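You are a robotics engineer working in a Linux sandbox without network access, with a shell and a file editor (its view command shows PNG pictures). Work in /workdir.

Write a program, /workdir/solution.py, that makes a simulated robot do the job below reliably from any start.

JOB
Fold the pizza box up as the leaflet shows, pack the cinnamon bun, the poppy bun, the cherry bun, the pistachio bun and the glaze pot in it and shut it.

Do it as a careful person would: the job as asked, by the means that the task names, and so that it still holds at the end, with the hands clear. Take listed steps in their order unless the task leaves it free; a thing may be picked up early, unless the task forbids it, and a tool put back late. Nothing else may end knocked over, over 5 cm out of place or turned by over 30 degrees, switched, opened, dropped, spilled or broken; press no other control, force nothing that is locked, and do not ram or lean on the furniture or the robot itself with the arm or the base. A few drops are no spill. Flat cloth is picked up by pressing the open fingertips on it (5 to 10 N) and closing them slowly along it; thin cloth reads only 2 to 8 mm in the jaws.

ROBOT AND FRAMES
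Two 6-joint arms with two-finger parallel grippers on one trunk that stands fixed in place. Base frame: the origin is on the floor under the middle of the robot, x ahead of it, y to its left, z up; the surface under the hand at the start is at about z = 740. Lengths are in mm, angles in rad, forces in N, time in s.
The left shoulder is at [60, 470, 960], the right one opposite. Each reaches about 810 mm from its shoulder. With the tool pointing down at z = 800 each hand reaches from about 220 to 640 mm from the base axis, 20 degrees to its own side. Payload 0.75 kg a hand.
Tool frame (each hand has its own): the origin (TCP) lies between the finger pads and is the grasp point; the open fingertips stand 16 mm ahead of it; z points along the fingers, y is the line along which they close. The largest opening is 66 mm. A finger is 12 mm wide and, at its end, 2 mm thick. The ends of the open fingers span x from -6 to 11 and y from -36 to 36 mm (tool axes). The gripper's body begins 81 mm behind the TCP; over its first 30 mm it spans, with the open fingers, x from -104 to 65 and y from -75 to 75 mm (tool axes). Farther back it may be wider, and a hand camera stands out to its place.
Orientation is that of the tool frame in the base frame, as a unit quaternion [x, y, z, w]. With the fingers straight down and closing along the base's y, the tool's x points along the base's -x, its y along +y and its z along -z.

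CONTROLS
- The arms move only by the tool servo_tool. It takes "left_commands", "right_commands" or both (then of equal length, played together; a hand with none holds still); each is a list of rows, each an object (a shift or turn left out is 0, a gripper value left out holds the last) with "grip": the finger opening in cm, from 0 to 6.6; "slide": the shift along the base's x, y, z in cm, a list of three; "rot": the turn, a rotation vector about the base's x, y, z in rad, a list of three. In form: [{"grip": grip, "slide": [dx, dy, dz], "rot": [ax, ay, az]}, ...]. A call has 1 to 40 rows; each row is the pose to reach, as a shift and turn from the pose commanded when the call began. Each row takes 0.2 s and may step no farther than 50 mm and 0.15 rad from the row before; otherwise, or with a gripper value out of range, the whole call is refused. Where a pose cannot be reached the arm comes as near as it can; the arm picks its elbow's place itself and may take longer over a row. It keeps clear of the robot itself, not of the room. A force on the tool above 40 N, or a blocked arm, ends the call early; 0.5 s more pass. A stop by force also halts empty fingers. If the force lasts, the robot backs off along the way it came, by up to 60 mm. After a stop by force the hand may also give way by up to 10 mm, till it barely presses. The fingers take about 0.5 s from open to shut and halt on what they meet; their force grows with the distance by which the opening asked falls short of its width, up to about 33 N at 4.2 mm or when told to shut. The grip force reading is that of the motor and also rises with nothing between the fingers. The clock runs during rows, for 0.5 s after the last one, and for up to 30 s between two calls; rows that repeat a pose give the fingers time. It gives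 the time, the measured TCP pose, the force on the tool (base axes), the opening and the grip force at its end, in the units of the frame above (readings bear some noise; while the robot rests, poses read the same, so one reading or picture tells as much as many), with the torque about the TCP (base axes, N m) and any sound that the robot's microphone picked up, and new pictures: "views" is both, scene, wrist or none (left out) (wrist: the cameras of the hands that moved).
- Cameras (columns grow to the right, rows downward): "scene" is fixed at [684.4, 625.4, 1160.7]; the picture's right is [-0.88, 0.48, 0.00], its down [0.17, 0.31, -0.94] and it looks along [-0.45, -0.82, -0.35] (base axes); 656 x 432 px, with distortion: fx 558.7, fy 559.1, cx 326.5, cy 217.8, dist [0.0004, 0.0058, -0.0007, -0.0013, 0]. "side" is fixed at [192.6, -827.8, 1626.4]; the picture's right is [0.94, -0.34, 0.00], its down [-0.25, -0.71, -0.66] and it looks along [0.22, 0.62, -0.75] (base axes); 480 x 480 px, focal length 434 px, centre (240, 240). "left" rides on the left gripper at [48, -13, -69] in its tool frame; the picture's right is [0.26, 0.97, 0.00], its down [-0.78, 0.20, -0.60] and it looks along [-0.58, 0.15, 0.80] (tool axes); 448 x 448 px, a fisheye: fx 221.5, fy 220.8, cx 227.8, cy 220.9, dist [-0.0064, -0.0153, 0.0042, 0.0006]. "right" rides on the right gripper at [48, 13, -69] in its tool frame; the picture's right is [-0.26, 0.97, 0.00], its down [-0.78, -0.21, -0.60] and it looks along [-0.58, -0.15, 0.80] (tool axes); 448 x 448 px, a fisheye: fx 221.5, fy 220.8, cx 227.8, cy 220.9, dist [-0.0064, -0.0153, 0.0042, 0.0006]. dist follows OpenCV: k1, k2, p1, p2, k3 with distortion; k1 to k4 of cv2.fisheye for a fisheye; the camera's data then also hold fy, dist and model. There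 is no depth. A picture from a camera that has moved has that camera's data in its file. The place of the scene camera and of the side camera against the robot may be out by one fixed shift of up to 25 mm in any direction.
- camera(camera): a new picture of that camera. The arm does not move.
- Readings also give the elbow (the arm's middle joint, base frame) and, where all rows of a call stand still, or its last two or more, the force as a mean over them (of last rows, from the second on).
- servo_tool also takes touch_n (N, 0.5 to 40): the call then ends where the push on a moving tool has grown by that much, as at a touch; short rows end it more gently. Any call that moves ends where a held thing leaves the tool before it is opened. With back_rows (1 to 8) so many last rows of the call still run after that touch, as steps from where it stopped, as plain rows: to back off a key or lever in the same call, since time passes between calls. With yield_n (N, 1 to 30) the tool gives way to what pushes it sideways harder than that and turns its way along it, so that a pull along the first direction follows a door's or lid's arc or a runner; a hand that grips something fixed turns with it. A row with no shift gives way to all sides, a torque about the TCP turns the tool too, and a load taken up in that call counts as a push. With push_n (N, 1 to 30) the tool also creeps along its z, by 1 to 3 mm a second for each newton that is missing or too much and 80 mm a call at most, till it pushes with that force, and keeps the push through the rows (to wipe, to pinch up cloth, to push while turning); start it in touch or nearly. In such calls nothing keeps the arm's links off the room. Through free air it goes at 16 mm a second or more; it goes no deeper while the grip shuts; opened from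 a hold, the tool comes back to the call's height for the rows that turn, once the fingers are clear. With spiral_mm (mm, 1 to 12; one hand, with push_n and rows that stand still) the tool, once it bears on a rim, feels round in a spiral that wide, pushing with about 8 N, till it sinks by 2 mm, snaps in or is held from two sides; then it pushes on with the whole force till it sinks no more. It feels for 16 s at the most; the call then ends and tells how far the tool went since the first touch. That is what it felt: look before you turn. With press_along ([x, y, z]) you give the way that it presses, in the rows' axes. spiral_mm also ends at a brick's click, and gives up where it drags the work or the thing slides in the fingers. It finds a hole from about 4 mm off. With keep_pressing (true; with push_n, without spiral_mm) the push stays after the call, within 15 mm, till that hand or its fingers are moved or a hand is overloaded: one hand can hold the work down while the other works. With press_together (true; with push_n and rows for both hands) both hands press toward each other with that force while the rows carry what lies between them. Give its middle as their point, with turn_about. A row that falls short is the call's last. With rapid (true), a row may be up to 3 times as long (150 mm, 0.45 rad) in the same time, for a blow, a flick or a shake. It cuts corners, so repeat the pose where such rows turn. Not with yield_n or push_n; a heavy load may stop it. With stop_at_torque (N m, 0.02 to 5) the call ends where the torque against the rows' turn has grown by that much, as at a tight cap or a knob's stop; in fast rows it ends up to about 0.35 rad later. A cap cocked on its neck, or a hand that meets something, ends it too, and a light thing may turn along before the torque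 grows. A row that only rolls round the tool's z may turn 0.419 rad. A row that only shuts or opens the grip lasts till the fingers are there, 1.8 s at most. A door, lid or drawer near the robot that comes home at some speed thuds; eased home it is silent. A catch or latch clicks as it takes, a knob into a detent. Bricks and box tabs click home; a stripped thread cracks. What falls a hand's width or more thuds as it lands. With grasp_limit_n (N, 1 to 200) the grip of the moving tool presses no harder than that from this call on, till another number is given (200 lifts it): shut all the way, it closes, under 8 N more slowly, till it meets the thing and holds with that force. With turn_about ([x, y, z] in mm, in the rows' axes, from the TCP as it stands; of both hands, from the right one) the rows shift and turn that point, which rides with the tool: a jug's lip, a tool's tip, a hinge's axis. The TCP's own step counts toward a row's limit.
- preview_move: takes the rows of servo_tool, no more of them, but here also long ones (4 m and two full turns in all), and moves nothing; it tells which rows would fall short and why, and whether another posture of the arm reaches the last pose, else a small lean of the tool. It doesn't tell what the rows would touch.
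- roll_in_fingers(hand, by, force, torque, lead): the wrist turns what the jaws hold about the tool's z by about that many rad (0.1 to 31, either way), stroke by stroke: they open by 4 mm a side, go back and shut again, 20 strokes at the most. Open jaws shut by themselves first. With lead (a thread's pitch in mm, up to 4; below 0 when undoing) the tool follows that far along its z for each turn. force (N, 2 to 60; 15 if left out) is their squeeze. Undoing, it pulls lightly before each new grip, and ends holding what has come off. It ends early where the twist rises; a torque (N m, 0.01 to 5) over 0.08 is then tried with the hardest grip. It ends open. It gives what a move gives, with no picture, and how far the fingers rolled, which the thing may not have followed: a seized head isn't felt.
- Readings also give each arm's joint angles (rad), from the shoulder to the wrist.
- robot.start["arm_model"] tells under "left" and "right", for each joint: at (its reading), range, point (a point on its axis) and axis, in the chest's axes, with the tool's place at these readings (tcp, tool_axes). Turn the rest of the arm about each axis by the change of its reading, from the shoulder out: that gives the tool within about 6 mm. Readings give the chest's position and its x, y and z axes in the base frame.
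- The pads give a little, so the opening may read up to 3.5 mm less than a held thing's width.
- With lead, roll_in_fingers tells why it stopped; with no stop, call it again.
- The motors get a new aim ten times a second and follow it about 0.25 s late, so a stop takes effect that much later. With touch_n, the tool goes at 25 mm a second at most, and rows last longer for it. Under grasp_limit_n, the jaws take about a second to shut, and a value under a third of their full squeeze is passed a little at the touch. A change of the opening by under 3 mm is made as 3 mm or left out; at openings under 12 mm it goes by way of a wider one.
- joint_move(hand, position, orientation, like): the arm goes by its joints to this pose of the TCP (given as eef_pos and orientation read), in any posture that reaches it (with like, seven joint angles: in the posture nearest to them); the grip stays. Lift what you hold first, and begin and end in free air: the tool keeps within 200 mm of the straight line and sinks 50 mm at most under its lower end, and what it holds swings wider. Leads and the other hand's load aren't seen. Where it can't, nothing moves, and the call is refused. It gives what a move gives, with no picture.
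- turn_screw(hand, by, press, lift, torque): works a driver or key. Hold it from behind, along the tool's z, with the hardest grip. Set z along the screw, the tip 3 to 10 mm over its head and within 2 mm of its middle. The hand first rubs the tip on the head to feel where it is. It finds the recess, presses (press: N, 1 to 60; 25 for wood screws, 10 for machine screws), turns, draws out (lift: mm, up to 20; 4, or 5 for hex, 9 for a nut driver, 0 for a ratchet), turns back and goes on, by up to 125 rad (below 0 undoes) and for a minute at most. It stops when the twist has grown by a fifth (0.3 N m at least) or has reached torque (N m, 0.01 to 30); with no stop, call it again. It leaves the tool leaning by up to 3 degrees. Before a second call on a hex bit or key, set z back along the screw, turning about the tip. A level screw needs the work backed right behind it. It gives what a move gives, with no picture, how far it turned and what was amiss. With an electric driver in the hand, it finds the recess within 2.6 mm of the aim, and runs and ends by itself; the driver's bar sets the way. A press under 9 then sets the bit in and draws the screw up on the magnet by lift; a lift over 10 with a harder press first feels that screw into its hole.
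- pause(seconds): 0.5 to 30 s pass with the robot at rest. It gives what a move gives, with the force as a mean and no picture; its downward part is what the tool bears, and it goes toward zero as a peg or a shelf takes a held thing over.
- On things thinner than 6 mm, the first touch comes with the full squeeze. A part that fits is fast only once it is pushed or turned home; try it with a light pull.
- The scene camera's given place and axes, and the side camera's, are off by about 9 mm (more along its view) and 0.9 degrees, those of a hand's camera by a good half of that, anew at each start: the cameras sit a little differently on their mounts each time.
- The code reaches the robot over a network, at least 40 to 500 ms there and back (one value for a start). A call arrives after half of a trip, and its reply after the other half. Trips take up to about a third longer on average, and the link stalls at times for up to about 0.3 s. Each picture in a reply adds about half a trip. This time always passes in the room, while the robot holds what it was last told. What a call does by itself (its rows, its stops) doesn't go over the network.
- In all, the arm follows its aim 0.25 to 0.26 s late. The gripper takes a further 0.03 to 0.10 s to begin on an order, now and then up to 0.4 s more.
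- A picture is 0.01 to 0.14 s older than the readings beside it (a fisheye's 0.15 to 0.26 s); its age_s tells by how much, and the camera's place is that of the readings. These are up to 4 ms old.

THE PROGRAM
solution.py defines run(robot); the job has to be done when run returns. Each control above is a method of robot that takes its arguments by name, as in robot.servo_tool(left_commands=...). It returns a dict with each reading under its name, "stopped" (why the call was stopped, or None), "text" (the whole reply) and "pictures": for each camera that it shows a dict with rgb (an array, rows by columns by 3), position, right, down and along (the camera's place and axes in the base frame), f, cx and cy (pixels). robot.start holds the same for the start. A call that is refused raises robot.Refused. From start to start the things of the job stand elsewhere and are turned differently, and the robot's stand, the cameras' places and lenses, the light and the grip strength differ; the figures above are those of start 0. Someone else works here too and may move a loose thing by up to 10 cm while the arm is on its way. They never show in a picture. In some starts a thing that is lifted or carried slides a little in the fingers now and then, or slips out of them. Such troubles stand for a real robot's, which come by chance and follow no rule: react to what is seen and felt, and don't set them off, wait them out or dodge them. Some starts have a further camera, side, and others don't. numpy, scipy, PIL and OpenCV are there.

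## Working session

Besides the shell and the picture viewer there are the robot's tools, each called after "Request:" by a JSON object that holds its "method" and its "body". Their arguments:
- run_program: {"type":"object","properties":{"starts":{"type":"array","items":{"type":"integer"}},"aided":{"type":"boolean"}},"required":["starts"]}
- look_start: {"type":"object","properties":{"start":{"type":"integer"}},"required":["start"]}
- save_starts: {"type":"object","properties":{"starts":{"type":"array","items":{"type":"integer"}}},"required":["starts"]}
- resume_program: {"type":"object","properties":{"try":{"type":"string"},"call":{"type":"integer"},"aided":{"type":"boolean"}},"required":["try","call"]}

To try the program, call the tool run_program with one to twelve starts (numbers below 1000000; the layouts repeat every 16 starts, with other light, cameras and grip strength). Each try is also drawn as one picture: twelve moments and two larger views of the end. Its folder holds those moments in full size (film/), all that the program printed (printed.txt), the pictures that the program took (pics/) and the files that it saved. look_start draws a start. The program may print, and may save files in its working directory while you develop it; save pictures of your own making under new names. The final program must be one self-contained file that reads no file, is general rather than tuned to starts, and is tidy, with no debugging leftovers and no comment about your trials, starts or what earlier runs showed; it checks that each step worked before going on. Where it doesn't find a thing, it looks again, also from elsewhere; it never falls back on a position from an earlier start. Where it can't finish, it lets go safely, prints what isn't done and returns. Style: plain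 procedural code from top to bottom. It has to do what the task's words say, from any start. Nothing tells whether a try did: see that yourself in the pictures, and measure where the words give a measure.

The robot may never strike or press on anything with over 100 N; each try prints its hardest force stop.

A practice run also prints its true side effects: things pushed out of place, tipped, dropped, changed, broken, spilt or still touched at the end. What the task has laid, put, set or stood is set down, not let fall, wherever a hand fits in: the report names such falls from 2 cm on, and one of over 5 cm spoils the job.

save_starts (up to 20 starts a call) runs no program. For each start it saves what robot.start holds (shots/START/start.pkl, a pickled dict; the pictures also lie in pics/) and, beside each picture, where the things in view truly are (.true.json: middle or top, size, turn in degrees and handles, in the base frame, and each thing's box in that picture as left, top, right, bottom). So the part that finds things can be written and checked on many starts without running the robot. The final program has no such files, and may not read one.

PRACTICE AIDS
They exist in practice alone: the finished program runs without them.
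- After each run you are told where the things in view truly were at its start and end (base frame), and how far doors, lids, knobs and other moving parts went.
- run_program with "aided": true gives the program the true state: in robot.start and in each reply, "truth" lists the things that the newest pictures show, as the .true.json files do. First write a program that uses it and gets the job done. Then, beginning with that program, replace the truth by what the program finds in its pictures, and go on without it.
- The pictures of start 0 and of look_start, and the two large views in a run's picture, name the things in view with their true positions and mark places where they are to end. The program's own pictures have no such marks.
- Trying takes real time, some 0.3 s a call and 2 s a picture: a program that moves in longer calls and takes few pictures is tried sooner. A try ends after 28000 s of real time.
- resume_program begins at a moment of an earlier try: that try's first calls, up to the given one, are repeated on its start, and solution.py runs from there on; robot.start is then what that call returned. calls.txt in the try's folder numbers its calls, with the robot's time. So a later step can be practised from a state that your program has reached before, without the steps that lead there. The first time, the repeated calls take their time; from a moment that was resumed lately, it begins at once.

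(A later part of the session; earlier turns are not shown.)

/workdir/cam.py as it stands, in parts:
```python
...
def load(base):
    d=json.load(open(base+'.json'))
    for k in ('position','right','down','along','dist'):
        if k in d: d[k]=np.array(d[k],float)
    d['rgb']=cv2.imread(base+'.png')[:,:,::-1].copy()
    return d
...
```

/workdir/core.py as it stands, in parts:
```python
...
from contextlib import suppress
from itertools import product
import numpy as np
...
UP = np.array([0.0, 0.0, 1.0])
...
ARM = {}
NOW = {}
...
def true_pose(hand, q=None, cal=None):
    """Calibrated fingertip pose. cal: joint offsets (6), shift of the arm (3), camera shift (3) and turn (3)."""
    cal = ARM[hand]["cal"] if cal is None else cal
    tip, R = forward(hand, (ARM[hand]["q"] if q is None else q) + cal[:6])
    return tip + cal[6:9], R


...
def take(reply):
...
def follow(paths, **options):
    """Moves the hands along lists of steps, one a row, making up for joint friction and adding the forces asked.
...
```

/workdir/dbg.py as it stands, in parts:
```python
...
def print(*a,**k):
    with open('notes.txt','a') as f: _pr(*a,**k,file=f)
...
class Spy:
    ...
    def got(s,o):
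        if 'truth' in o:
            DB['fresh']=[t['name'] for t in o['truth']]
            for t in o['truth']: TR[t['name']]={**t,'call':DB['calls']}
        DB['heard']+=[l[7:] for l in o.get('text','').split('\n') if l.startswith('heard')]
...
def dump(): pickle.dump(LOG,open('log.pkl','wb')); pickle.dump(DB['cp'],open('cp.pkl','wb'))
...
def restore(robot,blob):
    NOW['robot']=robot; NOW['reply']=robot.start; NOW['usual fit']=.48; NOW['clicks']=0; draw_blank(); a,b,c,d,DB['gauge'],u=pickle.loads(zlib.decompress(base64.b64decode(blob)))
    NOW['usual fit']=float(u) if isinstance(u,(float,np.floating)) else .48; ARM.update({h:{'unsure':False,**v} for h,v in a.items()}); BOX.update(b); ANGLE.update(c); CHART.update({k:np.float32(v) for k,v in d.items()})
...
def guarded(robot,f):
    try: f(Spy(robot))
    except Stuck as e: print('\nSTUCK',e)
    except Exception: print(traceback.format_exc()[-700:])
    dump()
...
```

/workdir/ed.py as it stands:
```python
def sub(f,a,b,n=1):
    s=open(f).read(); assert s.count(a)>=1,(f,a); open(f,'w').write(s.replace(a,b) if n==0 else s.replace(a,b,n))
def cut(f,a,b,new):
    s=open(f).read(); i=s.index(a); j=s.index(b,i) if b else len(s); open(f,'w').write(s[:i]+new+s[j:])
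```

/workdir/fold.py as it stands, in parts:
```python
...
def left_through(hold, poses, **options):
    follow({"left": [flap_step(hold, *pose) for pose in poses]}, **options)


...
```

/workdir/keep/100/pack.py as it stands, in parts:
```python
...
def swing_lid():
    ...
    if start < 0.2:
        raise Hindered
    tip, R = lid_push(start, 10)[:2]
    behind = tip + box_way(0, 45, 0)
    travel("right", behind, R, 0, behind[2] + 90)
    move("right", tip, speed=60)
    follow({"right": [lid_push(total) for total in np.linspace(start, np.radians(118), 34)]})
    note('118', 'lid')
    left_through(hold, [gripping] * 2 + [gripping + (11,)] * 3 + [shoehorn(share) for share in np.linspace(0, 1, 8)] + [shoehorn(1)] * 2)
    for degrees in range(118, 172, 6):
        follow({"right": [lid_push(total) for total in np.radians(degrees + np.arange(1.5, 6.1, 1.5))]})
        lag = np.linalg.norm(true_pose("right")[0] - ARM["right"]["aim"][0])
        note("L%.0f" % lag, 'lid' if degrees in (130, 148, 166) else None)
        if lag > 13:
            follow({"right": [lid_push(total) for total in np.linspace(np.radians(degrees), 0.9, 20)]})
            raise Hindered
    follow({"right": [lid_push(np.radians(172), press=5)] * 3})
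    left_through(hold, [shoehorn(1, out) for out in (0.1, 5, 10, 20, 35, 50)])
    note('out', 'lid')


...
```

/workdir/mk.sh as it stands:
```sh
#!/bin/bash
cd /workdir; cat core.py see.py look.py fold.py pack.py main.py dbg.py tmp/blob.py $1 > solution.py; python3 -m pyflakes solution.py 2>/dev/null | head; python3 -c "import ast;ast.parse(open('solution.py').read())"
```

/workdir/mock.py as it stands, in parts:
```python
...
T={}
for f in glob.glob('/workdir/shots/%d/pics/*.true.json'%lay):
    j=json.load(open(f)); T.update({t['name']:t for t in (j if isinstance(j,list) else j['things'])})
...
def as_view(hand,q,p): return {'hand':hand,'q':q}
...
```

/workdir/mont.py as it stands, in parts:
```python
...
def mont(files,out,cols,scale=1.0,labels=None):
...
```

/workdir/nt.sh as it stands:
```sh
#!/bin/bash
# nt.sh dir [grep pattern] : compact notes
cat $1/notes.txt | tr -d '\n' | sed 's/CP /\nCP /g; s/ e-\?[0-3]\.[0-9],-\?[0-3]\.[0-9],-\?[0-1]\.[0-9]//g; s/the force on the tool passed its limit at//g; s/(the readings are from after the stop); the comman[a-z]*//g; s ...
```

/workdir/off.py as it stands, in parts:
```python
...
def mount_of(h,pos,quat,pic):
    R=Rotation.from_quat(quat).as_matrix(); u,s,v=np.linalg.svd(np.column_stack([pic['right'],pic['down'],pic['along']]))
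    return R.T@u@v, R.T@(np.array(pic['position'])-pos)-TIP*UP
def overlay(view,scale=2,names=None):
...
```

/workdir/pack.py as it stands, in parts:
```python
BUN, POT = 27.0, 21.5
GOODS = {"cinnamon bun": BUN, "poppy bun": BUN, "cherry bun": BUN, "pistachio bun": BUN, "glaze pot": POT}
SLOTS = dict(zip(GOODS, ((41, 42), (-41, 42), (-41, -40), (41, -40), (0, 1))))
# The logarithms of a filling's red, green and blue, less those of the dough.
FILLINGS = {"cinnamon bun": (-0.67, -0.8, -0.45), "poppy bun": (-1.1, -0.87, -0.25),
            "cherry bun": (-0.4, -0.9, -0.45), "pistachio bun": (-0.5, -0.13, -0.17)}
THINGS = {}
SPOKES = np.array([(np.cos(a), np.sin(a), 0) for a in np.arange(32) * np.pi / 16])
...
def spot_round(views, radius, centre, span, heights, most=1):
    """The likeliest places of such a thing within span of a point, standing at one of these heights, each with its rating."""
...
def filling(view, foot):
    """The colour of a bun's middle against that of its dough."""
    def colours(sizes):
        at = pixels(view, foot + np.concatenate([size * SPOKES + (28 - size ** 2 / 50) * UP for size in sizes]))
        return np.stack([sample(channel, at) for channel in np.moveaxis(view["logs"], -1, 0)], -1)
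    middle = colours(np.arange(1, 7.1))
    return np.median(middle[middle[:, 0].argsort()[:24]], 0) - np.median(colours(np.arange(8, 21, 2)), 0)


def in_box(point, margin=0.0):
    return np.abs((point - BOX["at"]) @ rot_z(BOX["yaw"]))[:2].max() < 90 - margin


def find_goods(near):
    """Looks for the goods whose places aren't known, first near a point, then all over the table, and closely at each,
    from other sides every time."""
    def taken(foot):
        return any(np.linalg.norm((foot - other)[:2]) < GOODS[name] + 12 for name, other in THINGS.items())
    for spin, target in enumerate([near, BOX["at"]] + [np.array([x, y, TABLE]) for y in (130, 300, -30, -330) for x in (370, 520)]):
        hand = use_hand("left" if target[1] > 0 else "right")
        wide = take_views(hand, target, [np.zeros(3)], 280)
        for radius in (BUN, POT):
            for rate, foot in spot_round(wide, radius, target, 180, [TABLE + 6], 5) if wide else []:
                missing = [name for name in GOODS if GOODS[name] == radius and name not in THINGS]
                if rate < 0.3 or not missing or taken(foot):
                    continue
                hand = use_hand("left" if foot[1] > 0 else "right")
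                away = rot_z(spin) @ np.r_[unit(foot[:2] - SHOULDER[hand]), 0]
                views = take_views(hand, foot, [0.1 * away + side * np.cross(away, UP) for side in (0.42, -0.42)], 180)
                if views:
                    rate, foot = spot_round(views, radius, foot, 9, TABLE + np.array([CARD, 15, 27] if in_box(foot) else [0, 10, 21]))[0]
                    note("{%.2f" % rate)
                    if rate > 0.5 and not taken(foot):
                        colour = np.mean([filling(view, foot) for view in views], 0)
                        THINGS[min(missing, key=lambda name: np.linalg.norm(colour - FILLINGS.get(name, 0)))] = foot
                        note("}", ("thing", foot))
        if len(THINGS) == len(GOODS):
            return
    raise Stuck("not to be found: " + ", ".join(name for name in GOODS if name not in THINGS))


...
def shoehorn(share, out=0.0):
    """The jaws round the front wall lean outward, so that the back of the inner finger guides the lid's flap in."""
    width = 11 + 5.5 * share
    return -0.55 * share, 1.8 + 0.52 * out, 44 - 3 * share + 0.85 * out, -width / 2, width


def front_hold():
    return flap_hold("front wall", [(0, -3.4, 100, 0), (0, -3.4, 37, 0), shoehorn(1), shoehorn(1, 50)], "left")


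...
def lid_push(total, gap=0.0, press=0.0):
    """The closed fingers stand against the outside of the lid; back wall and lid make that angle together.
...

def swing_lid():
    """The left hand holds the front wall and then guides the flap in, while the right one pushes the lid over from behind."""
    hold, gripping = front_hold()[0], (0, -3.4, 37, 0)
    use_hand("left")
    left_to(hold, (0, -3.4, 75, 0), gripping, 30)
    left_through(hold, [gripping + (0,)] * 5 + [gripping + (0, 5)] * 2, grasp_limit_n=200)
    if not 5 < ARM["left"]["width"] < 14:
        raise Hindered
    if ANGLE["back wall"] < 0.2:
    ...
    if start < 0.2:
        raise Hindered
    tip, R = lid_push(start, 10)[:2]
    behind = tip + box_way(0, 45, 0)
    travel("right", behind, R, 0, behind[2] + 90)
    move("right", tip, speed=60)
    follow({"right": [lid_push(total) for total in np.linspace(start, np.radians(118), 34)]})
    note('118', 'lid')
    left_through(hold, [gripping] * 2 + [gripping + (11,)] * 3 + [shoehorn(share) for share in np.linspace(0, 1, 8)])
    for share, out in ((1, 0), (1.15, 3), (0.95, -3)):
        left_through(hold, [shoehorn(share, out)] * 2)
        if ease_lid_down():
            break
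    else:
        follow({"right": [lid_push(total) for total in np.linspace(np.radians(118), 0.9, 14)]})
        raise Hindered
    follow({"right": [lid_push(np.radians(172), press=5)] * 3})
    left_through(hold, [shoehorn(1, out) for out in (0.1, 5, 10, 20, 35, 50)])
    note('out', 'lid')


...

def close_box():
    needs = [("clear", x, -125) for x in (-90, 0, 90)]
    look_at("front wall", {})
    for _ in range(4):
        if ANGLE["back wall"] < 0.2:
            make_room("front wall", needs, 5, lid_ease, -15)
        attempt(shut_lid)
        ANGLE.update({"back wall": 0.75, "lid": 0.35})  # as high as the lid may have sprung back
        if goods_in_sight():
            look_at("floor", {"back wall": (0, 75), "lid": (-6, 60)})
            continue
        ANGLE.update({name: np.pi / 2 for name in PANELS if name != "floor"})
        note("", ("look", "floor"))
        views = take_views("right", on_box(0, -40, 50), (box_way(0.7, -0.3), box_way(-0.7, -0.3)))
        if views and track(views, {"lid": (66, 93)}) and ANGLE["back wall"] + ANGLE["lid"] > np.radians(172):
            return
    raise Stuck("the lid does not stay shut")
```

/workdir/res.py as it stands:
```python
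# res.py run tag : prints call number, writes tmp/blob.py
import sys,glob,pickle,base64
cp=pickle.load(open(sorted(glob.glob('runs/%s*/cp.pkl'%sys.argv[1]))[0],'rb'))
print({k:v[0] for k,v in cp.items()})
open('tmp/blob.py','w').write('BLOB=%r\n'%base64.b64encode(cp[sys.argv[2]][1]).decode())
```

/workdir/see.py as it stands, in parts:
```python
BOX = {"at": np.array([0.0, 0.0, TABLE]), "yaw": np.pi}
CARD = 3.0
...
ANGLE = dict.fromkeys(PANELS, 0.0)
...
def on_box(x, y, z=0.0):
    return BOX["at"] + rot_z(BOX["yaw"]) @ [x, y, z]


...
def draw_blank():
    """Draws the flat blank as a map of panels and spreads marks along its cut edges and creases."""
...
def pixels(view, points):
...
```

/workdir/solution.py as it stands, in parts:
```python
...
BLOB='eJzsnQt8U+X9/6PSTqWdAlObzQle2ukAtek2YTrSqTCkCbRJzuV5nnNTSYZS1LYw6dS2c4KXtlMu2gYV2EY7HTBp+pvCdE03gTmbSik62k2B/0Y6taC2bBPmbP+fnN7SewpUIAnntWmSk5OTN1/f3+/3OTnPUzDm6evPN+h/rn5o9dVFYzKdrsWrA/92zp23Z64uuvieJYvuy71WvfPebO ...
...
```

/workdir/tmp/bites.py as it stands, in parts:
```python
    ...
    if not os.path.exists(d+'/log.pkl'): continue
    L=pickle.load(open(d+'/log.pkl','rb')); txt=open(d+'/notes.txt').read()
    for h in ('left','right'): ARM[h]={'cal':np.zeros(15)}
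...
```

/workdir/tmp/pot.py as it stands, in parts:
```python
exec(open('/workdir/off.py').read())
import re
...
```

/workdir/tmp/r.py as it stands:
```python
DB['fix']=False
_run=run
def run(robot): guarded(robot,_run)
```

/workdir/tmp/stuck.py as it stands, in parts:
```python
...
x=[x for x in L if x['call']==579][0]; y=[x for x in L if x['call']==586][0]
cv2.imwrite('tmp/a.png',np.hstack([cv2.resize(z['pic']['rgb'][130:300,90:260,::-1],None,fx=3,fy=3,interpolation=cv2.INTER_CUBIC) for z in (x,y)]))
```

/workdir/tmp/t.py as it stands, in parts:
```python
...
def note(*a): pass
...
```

```bash
cd /workdir && ./nt.sh runs/102_start198
```

```text
| f110/2 lift:0/9/84/85/84 |bw 20(0) l 0(-2) e-1.2,-4.0,-0.1 118:0/27/84/85/84 L2 L3 L2 L3 L2 L4:90/61/84/87/87 L4 L9:90/70/99/87/87 back:90/49/85/85/84 L1 L1 L2 L2 L2 L2:90/61/85/87/87 L2 L9:90/69/97/87/87 back:74/50/85/85/84 L1 L2 L2 L1 L2 L2:90/63/91/87/87 L3 L10:90/70/99/87/87 back:90/52/85/85/84 sight [57. 63. 62. 64. 85.] |bw 47(48) l 41(39) f98/2 118:72/53/85/85/84 L1 L2 L5 L6 L2 L3:90/63/86/87/87 L2 L3:90/74/101/88/88 back:90/75/100/88/88 L1 L7 L12 L13:80/58/85/88/88 back:77/56/85/88/87 L4 L8 L7 L7 L3 L1:89/65/90/89/89 L2 L2:90/74/102/89/89 L3 out:90/85/92/89/89 press:90/92/89/88/88 off:90/91/88/88/88 sight [ 10.   4.   4.   6. -12.] |l 84(91) e0.1,-5.4,-0.2 
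```

```bash
cd /workdir && cat > tmp/holds.py <<'E'
import pickle,zlib,glob,re
exec(''.join(open('/workdir/'+f).read() for f in ('core.py','see.py','look.py','fold.py','pack.py')))
draw_blank(); out=[]
for d in sorted(glob.glob('runs/0[789]*_start*')):
    try: cp=pickle.load(open(d+'/cp.pkl','rb')); a,b,c,ch,g,u=pickle.loads(zlib.decompress(cp['close_box'][1]))
    except Exception: continue
    if d<'runs/077': continue
    ARM.update(a); BOX.update(b); ANGLE.update(c); h,room=front_hold()
    t=open(d+'/notes.txt').read().split('CP close_box')[1]; L=[int(x) for x in re.findall(r'L(\d+)',t)[:9]]
    e=re.findall(r' e(-?[\d.]+),(-?[\d.]+),(-?[\d.]+)',t); w=re.findall(r'/(\d+)/\d+/\d+ L',t)
    if len(L)>6: out.append((h[1]*h[2],h[1],h[3],d[5:].replace('_start','_'),L[5:],e[1][1:],w[2:3]))
for o in sorted(out): print(*o[:5],*o[5],*o[6])
E
python3 tmp/holds.py
```

```text
0 -1 -50 097_190 [6, 3, 4, 4] -4.4 0.3 88
0 -1 -25 099_198 [4, 2, 9, 22] -3.7 -0.1 84
0 1 -25 077_102 [4, 7, 4, 4] -4.1 0.1 84
0 1 -25 077_110 [4, 3, 2, 1] -3.9 0.7 88
0 1 0 077_104 [3, 2, 10, 2] -3.6 0.1 86
0 1 0 077_106 [3, 2, 1, 3] -3.9 0.1 89
0 1 0 078_103 [2, 2, 2, 3] -1.8 0.2 89
0 1 0 078_117 [4, 3, 2, 3] -3.3 0.1 84
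0 1 0 078_99 [2, 2, 2, 3] -3.5 0.1 87
0 1 0 079_105 [2, 2, 3, 3] -4.4 0.1 88
0 1 0 079_108 [4, 3, 3, 3] -3.5 0.3 85
0 1 0 079_109 [3, 3, 3, 3] -4.1 0.0 86
0 1 0 079_111 [3, 3, 4, 3] -2.9 0.3 87
0 1 0 079_112 [3, 2, 2, 3] -4.6 0.0 85
0 1 0 080_114 [2, 3, 3, 2] -3.7 0.2 88
0 1 0 080_130 [2, 3, 3, 3] -4.7 0.0 85
0 1 0 080_132 [4, 3, 3, 3] -2.6 0.3 89
0 1 0 080_139 [2, 2, 3, 3] -4.1 -0.0 87
0 1 0 085_116 [5, 14, 2, 1] -0.1 0.1 84
0 1 0 085_123 [2, 2, 2, 2] -3.0 0.1 84
0 1 0 085_128 [3, 3, 3, 3] -4.6 0.1 84
0 1 0 085_129 [3, 3, 3, 3] -3.1 0.0 85
0 1 0 085_155 [3, 3, 2, 3] -3.5 -0.2 85
0 1 0 088_160 [4, 3, 3, 3] -4.1 0.0 84
0 1 0 088_169 [2, 2, 3, 1] -4.1 -0.0 86
0 1 0 088_171 [3, 2, 3, 2] -4.6 0.1 84
0 1 0 097_177 [3, 2, 1, 3] -3.4 0.2 87
0 1 0 097_178 [3, 2, 2, 3] -4.3 0.3 89
0 1 0 097_179 [2, 1, 3, 2] -4.1 0.0 85
0 1 0 097_180 [2, 3, 4, 4] -2.8 0.2 87
0 1 0 097_181 [5, 3, 3, 3] -3.2 0.1 84
0 1 0 099_199 [3, 2, 2, 2] -2.5 0.1 88
0 1 0 099_200 [3, 3, 9, 2] -3.9 0.1 86
0 1 0 099_202 [3, 3, 11, 2] -4.0 0.1 88
0 1 0 099_204 [3, 5, 3, 3] -3.9 0.1 84
0 1 0 099_205 [2, 1, 3, 2] -4.5 -0.0 88
```

```bash
cd /workdir && python3 res.py 099_start198 close_box >/dev/null && cat > tmp/e.py <<'E'
DB['fix']=False; DB['n']=0
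def leg(a):
    follow({"right": [lid_push(total) for total in np.radians(a)]})
    lag = np.linalg.norm(true_pose("right")[0] - ARM["right"]["aim"][0])
    note("%d L%.0f F%.0f" % (a[-1],lag,np.linalg.norm(NOW['reply']['right_force'])), 'lid')
    return lag
def ease_lid_down():
    leg(np.arange(119.5,148.1,1.5))
    for k in range(3):
        for d in (148,154,160): lag=leg(d+np.arange(1.5,6.1,1.5))
        if lag<7: break
        leg(np.linspace(166,148,6)); leg([150,152,154]); print('FAST',end=' ')
        if leg([157.5,161,164.5,168])<7: break
        leg(np.linspace(166,148,6)); leg([150,152,154]); print('FASTER',end=' ')
        if leg([161,168])<7: break
        leg(np.linspace(166,148,6))
    leg([169,170.5,172])
    return True
def go(robot):
    restore(robot,BLOB); take(robot.start)
    for n in GOODS: THINGS[n]=on_box(*SLOTS[n],CARD)
    close_box()
def run(robot): guarded(robot,go)
E
./mk.sh tmp/e.py; : > tmp/blob.py
```

```text
(no output)
```

Request:
{"method": "resume_program", "body": {"try": "099_start198", "call": 1180, "aided": true}}

```text
start 198: the program ran to its end; ended at 2645 s after 55 calls; force stops 0; side effects: none; picture: runs/103_start198/film.png
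truly, at the start (base frame, mm): pizza box middle [490.0, -259.0, 741.0], turned 156.0 degrees; cinnamon bun middle [427.0, 35.0, 762.0]; pizza box inside top [489.0, -261.0, 743.0], turned 156.0 degrees; poppy bun middle [398.0, 120.0, 762.0]; cherry bun middle [512.0, 63.0, 762.0]; pistachio bun middle [483.0, 148.0, 762.0]; glaze pot middle [597.0, 92.0, 764.0], turned -71.0 degrees; pizza box right side middle [383.0, -210.0, 741.0], turned to 0.0 degrees (shut 90.0, open 0.0); pizza box right back ear middle [332.0, -322.0, 741.0], turned to 0.0 degrees (shut 90.0, open 0.0); pizza box right front ear middle [433.0, -99.0, 741.0], turned to -0.0 degrees (shut 90.0, open 0.0); pizza box back wall middle [439.0, -371.0, 741.0], turned to -0.0 degrees (shut 90.0, open 0.0); pizza box front wall middle [541.0, -147.0, 741.0], turned to -0.0 degrees (shut 90.0, open 0.0); pizza box right lid wing middle [291.0, -437.0, 741.0], turned to 0.0 degrees (shut 90.0, open 0.0); pizza box wall top middle [554.0, -120.0, 741.0], turned to -0.0 degrees (shut 90.0, open 0.0); pizza box inner wall middle [566.0, -93.0, 741.0], turned to 0.0 degrees (shut 90.0, open 0.0); pizza box lid middle [390.0, -479.0, 741.0], turned to -0.0 degrees (shut 90.0, open 0.0)
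truly, at the end (base frame, mm): pizza box middle [388.0, -115.0, 741.0], turned -178.0 degrees; cinnamon bun middle [346.0, -156.0, 755.0]; pizza box inside top [388.0, -116.0, 743.0], turned -178.0 degrees; poppy bun middle [433.0, -154.0, 755.0]; cherry bun middle [428.0, -72.0, 755.0]; pistachio bun middle [347.0, -74.0, 755.0]; glaze pot middle [389.0, -105.0, 757.0], turned -57.0 degrees; pizza box right lid wing middle [300.0, -120.0, 771.0], turned to 88.0 degrees (shut 90.0, open 0.0); pizza box right side middle [296.0, -118.0, 768.0], turned to 89.4 degrees (shut 90.0, open 0.0); pizza box lid middle [388.0, -119.0, 792.0], turned to 91.4 degrees (shut 90.0, open 0.0); pizza box right back ear middle [329.0, -210.0, 768.0], turned to 90.0 degrees (shut 90.0, open 0.0); pizza box back wall middle [392.0, -211.0, 768.0], turned to 90.4 degrees (shut 90.0, open 0.0); pizza box wall top middle [384.0, -21.0, 795.0], turned to 81.5 degrees (shut 90.0, open 0.0); pizza box inner wall middle [384.0, -25.0, 769.0], turned to 97.6 degrees (shut 90.0, open 0.0); pizza box lid flap middle [384.0, -28.0, 767.0], turned to 88.9 degrees (shut 90.0, open 0.0); pizza box left back ear middle [454.0, -205.0, 768.0], turned to 90.0 degrees (shut 90.0, open 0.0)
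truly, parts that move: pizza box right side turns from 90 (shut) to 0 (open) degrees: 0 at the start, 0 to 89.4 on the way, 89.4 at the end; pizza box right back ear turns from 90 (shut) to 0 (open) degrees: 0 at the start, 0 to 90 on the way, 90 at the end; pizza box right front ear turns from 90 (shut) to 0 (open) degrees: -0 at the start, -0 to 89.6 on the way, 89.6 at the end; pizza box back wall turns from 90 (shut) to 0 (open) degrees: -0 at the start, -0 to 90.5 on the way, 90.4 at the end; pizza box front wall turns from 90 (shut) to 0 (open) degrees: -0 at the start, -0 to 90.2 on the way, 89.5 at the end; pizza box right lid wing turns from 90 (shut) to 0 (open) degrees: 0 at the start, 0 to 88 on the way, 88 at the end; pizza box wall top turns from 90 (shut) to 0 (open) degrees: -0 at the start, -0 to 81.5 on the way, 81.5 at the end; pizza box inner wall turns from 90 (shut) to 0 (open) degrees: 0 at the start, 0 to 99.4 on the way, 97.6 at the end
```

```bash
cd /workdir && ./nt.sh runs/103_start198
```

```text
| f106/2 lift:0/9/84/85/84 |bw 20(0) l 0(-2) 118:0/27/84/85/83 148 L4 F10:90/56/84/87/87 154 L4 F13:90/60/84/87/87 160 L4 F11:90/67/96/87/87 166 L3 F13:90/73/102/87/87 172 L4 F12:90/79/106/88/88 out:90/80/96/88/88 press:90/91/89/88/88 off:90/91/89/88/88 sight [ 11.   4.   4.   5. -11.] |l 86(91) 
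```

```bash
cd /workdir && python3 - <<'E'
from ed import *
s=open('pack.py').read()
a=s.index('def ease_lid_down():'); b=s.index('def swing_lid():')
s=s[:a]+'''def push_lid(stages):
    """Pushes the lid on from stage to stage, in degrees, and tells whether it went; if not, it is let back to the first."""
    for low, high in zip(stages, stages[1:]):
        follow({"right": [lid_push(total) for total in np.radians(np.linspace(low, high, 5)[1:])]})
        lag = np.linalg.norm(true_pose("right")[0] - ARM["right"]["aim"][0])
        note("L%.0f" % lag, 'lid' if high in (154, 172) or lag > 13 else None)
        if lag > 13:
            follow({"right": [lid_push(total) for total in np.radians(np.linspace(high, stages[0], 10))]})
            note("back", 'lid')
            return False
    return True


def guide_flap_in(hold):
    """Lets the lid's flap slide down the left hand's finger, which is set differently if the flap catches on it."""
    for share, out in ((1, 0), (1.15, 3), (1.1, -3)):
        left_through(hold, [shoehorn(share, out)] * 2)
        if push_lid((142, 148, 154, 166, 172)):
            return True
    return False


'''+s[b:]
a=s.index('    left_through(hold, [gripping] * 2 + [gripping + (11,)] * 3'); b=s.index('    follow({"right": [lid_push(np.radians(172), press=5)] * 3})')
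s=s[:a]+'''    left_through(hold, [gripping] * 2 + [gripping + (11,)] * 3 + [shoehorn(share) for share in np.linspace(0, 1, 8)] + [shoehorn(1)] * 2)
    if not (push_lid(range(118, 143, 6)) and guide_flap_in(hold)):
        follow({"right": [lid_push(total) for total in np.linspace(np.radians(125), 0.9, 15)]})
        raise Hindered
'''+s[b:]
open('pack.py','w').write(s)
E
python3 mock.py 078_start103 | tail -1; python3 mock.py 099_start198 0.02 3 | tail -1; ./mk.sh tmp/r.py && echo ok; ./nt.sh runs/085_start116 "CP close_box" | cut -c1-700
```

```text
END layout 7 calls 709 t 1349 cpu 28 box [330. -78. 740.] 180
END layout 6 calls 895 t 1647 cpu 49 box [ 390. -120.  740.] 180
ok
CP close_box call 921 t=1913 box 318,0 y179 | f95/2 lift:0/10/84/86/85 |bw 15(0) l 9(-2) f86/7 118:0/30/84/85/86 L2 L2 L2:0/45/84/85/86 L1 L1 L5:0/60/84/87/87 L14 sight [66. 66. 70. 74. 73.] |bw 43(45) l 20(30) f61/7 e-6.9,-4.0,-1.0 |bw 43(45) l 20(30) f67/7 e-6.4,-3.8,-0.9 |bw 57(45) l 12(30) f106/2 118:45/46/84/86/87 L2 L1 L2:45/50/84/86/87 L3 L2 L3:45/62/90/87/87 L2 L12 L3:45/80/106/88/88 out:45/82/96/88/88 press:45/92/89/88/88 off:45/92/89/88/88 sight [ 11.  10.   9.  11. -23.] |l 86(92) 
```

```bash
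cd /workdir && cat > tmp/col.py <<'E'
exec(open('/workdir/off.py').read())
def eye(v): return np.column_stack([v['lens'][k] for k in('right','down','along')]),np.array(v['lens']['position'])
s=open('pack.py').read(); exec(s[:s.index('def in_box')])
np.set_printoptions(precision=2)
run,lay=sys.argv[1],int(sys.argv[1].split('start')[1])%16; T={}
for f in glob.glob('shots/%d/pics/*.true.json'%lay):
    j=json.load(open(f)); T.update({t['name']:t for t in (j if isinstance(j,list) else j['things'])})
fs=sorted(glob.glob('runs/%s/pics/*_left.png'%run),key=lambda s:int(s.split('/')[-1].split('_')[0])); ns=[int(f.split('/')[-1].split('_')[0]) for f in fs]
k=max(i for i in range(1,len(ns)) if ns[i]-ns[i-1]>150); crops=[]
for f in fs[k+1:k+9]:
    p=json.load(open(f[:-3]+'json')); p['rgb']=cv2.imread(f)[:,:,::-1]; v=as_view('left',0,p); o=[]
    for n in FILLINGS:
        r,q=spot_round([v],BUN,np.r_[T[n]['centre'][:2],750],30,[750])[0]; px=pixels(v,q+20*UP)
        o.append((np.linalg.norm(px-[228,130]),n,r,filling(v,q),px))
    _,n,r,c,px=min(o,key=lambda t:t[0]); print(n[:3],'%.2f'%r,c,min(FILLINGS,key=lambda m:np.linalg.norm(c-FILLINGS[m]))[:3])
    crops.append(cv2.getRectSubPix(p['rgb'][:,:,::-1].copy(),(80,80),tuple(map(float,px))))
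mont(crops,'tmp/a.png',8,1.6)
E
python3 tmp/col.py 100_start1003
```

```text
che 0.87 [-0.41 -1.01 -0.62] che
che 0.75 [-0.87 -1.16 -1.02] cin
cin 0.90 [-0.64 -0.81 -0.49] cin
cin 0.77 [-0.57 -0.73 -0.62] cin
pis 0.85 [-0.54 -0.11 -0.16] pis
pis 0.72 [-0.58 -0.5  -0.57] cin
pop 0.92 [-1.08 -0.78 -0.16] pop
pop 0.66 [-1.17 -0.86 -0.13] pop
```

View /workdir/tmp/a.png

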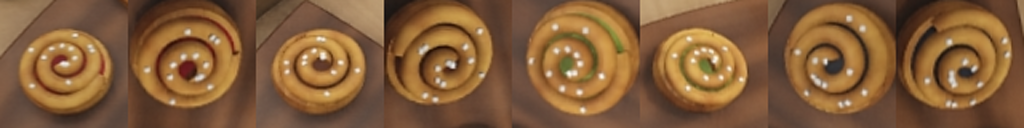

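```bash
cd /workdir && cat > tmp/col2.py <<'E'
exec(open('/workdir/off.py').read())
def eye(v): return np.column_stack([v['lens'][k] for k in('right','down','along')]),np.array(v['lens']['position'])
s=open('pack.py').read(); exec(s[:s.index('def in_box')])
np.set_printoptions(precision=2); D=[]
for run in sorted(glob.glob('runs/100_*')+glob.glob('runs/099_*')+glob.glob('runs/097_*')+glob.glob('runs/085_*')+glob.glob('runs/080_*')+glob.glob('runs/079_*')):
    lay=int(run.split('start')[1])%16; T={}
    for f in glob.glob('shots/%d/pics/*.true.json'%lay):
        j=json.load(open(f)); T.update({t['name']:t for t in (j if isinstance(j,list) else j['things'])})
    fs=sorted(glob.glob('%s/pics/*_left.png'%run),key=lambda s:int(s.split('/')[-1].split('_')[0])); ns=[int(f.split('/')[-1].split('_')[0]) for f in fs]
    ks=[i for i in range(1,len(ns)) if ns[i]-ns[i-1]>150]
    if len(ks)<2: continue
    k=ks[-1]; got=[]
    for f in fs[k+1:k+9]:
        p=json.load(open(f[:-3]+'json')); p['rgb']=cv2.imread(f)[:,:,::-1]; v=as_view('left',0,p)
        n=min(FILLINGS,key=lambda n:np.linalg.norm(pixels(v,np.r_[T[n]['centre'][:2],770])-[228,130]))
        r,q=spot_round([v],BUN,np.r_[T[n]['centre'][:2],750],30,[750])[0]; got.append((n,r,filling(v,q)))
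    for a,b in zip(got[::2],got[1::2]):
        if a[0]==b[0] and min(a[1],b[1])>.5: D.append((a[0],(a[2]+b[2])/2,run[5:]))
pickle.dump(D,open('tmp/col.pkl','wb'))
M={}
for n in FILLINGS:
    C=np.array([c for m,c,_ in D if m==n]); H=np.c_[C[:,0]-C[:,1],C[:,2]-C[:,1]]; M[n]=H.mean(0); print(n,len(C),H.mean(0),H.std(0),H.min(0),H.max(0))
for m,c,r in D:
    h=np.array([c[0]-c[1],c[2]-c[1]]); a=min(M,key=lambda n:np.linalg.norm(c-FILLINGS[n])); b=min(M,key=lambda n:np.linalg.norm(h-M[n]))
    if a!=m or b!=m: print(r,m[:3],a[:3],b[:3],c)
E
python3 tmp/col2.py
```

```text
cinnamon bun 30 [0.15 0.26] [0.03 0.04] [0.05 0.2 ] [0.21 0.37]
poppy bun 28 [-0.25  0.64] [0.05 0.05] [-0.34  0.51] [-0.11  0.71]
cherry bun 27 [0.4  0.34] [0.06 0.08] [0.2  0.05] [0.51 0.42]
pistachio bun 26 [-0.31 -0.06] [0.04 0.03] [-0.38 -0.13] [-0.24 -0.01]
080_start130 che cin che [-0.57 -0.94 -0.67]
097_start177 che cin che [-0.57 -0.92 -0.5 ]
097_start178 che cin che [-0.59 -0.92 -0.63]
099_start199 che che cin [-0.43 -0.63 -0.58]
100_start1003 che cin che [-0.64 -1.08 -0.82]
100_start1007 che cin che [-0.65 -1.04 -0.64]
100_start1008 che cin che [-0.54 -0.83 -0.44]
```

```bash
cd /workdir && python3 - <<'E'
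from ed import *
sub('core.py','from itertools import product','from itertools import permutations, product')
sub('pack.py','''# The logarithms of a filling's red, green and blue, less those of the dough.
FILLINGS = {"cinnamon bun": (-0.67, -0.8, -0.45), "poppy bun": (-1.1, -0.87, -0.25),
            "cherry bun": (-0.4, -0.9, -0.45), "pistachio bun": (-0.5, -0.13, -0.17)}
''','''# A filling's hue: the logarithms of its red and its blue over its green, less those of the dough.
FILLINGS = {"cinnamon bun": (0.15, 0.26), "poppy bun": (-0.25, 0.64), "cherry bun": (0.4, 0.34), "pistachio bun": (-0.31, -0.06)}
''')
sub('pack.py','"""The colour of a bun\'s middle against that of its dough."""','"""The hue of a bun\'s middle against that of its dough."""')
sub('pack.py','''    return np.median(middle[middle[:, 0].argsort()[:24]], 0) - np.median(colours(np.arange(8, 21, 2)), 0)
''','''    red, green, blue = np.median(middle[middle[:, 0].argsort()[:24]], 0) - np.median(colours(np.arange(8, 21, 2)), 0)
    return np.array([red - green, blue - green])


def name_goods(names, seen):
    """Shares these names out among the things seen, each a place and a hue, so that they fit best all together."""
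    def misfit(order):
        return sum(np.sum((hue - FILLINGS.get(name, 0)) ** 2) for name, (_, hue) in zip(order, seen))
    for name in names:
        THINGS.pop(name, None)
    THINGS.update({name: foot for name, (foot, _) in zip(min(permutations(names, len(seen)), key=misfit), seen)})
''')
sub('pack.py','''    for spin, target in enumerate(''','''    missing = {radius: [name for name in GOODS if GOODS[name] == radius and name not in THINGS] for radius in (BUN, POT)}
    seen = {BUN: [], POT: []}
    for spin, target in enumerate(''')
sub('pack.py','''                missing = [name for name in GOODS if GOODS[name] == radius and name not in THINGS]
                if rate < 0.3 or not missing or taken(foot):
''','''                if rate < 0.3 or len(seen[radius]) == len(missing[radius]) or taken(foot):
''')
sub('pack.py','''                        colour = np.mean([filling(view, foot) for view in views], 0)
                        THINGS[min(missing, key=lambda name: np.linalg.norm(colour - FILLINGS.get(name, 0)))] = foot
''','''                        seen[radius].append((foot, np.mean([filling(view, foot) for view in views], 0)))
                        name_goods(missing[radius], seen[radius])
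''')
E
grep -n 'filling\|spot_round' mock.py | cut -c1-250
```

```text
66:def spot_round(views,radius,centre,span,heights,most=1):
72:def filling(view,foot): return np.array([FILLINGS.get(n,(0,0,0)) for n,f in REAL.items() if f is foot][0])
```

```bash
cd /workdir && sed -i 's/FILLINGS.get(n,(0,0,0))/FILLINGS.get(n,(0,0))/' mock.py && python3 mock.py 078_start103 | tail -2 | cut -c480-; python3 mock.py 099_start204 0.03 5 | tail -1; python3 fin.py && python3 - <<'E'
import json,glob,cv2,numpy as np
g={}; exec(open('/workdir/solution.py').read(),g)
g['eye']=lambda v:(np.column_stack([v['lens'][k] for k in('right','down','along')]),np.array(v['lens']['position']))
f='runs/100_start1010/pics/955_left.png'; p=json.load(open(f[:-3]+'json')); p['rgb']=cv2.imread(f)[:,:,::-1]; v=g['as_view']('left',0,p)
seen=[(q,g['filling'](v,q)) for r,q in g['spot_round']([v],27.0,np.array([440,200,750.]),120,[750],4)]
g['name_goods'](list(g['FILLINGS']),seen); print({k:np.round(x[:2]) for k,x in g['THINGS'].items()})
E
```

```text
] [cin r 0.099 l0.30] [pop l 0.048 l0.42] [che l 0.061 l0.42] [pis l 0.094 l0.00] [gla l 0.109 l-0.30] |2 |2 |2 bw21 l0 |2 l90 

END layout 12 calls 1031 t 1819 cpu 43 box [384. -42. 740.] 180
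unused top: ['run']
1658 lines; longest 161
{'pistachio bun': array([497., 245.]), 'cherry bun': array([501., 158.]), 'poppy bun': array([410., 242.]), 'cinnamon bun': array([413., 154.])}
```

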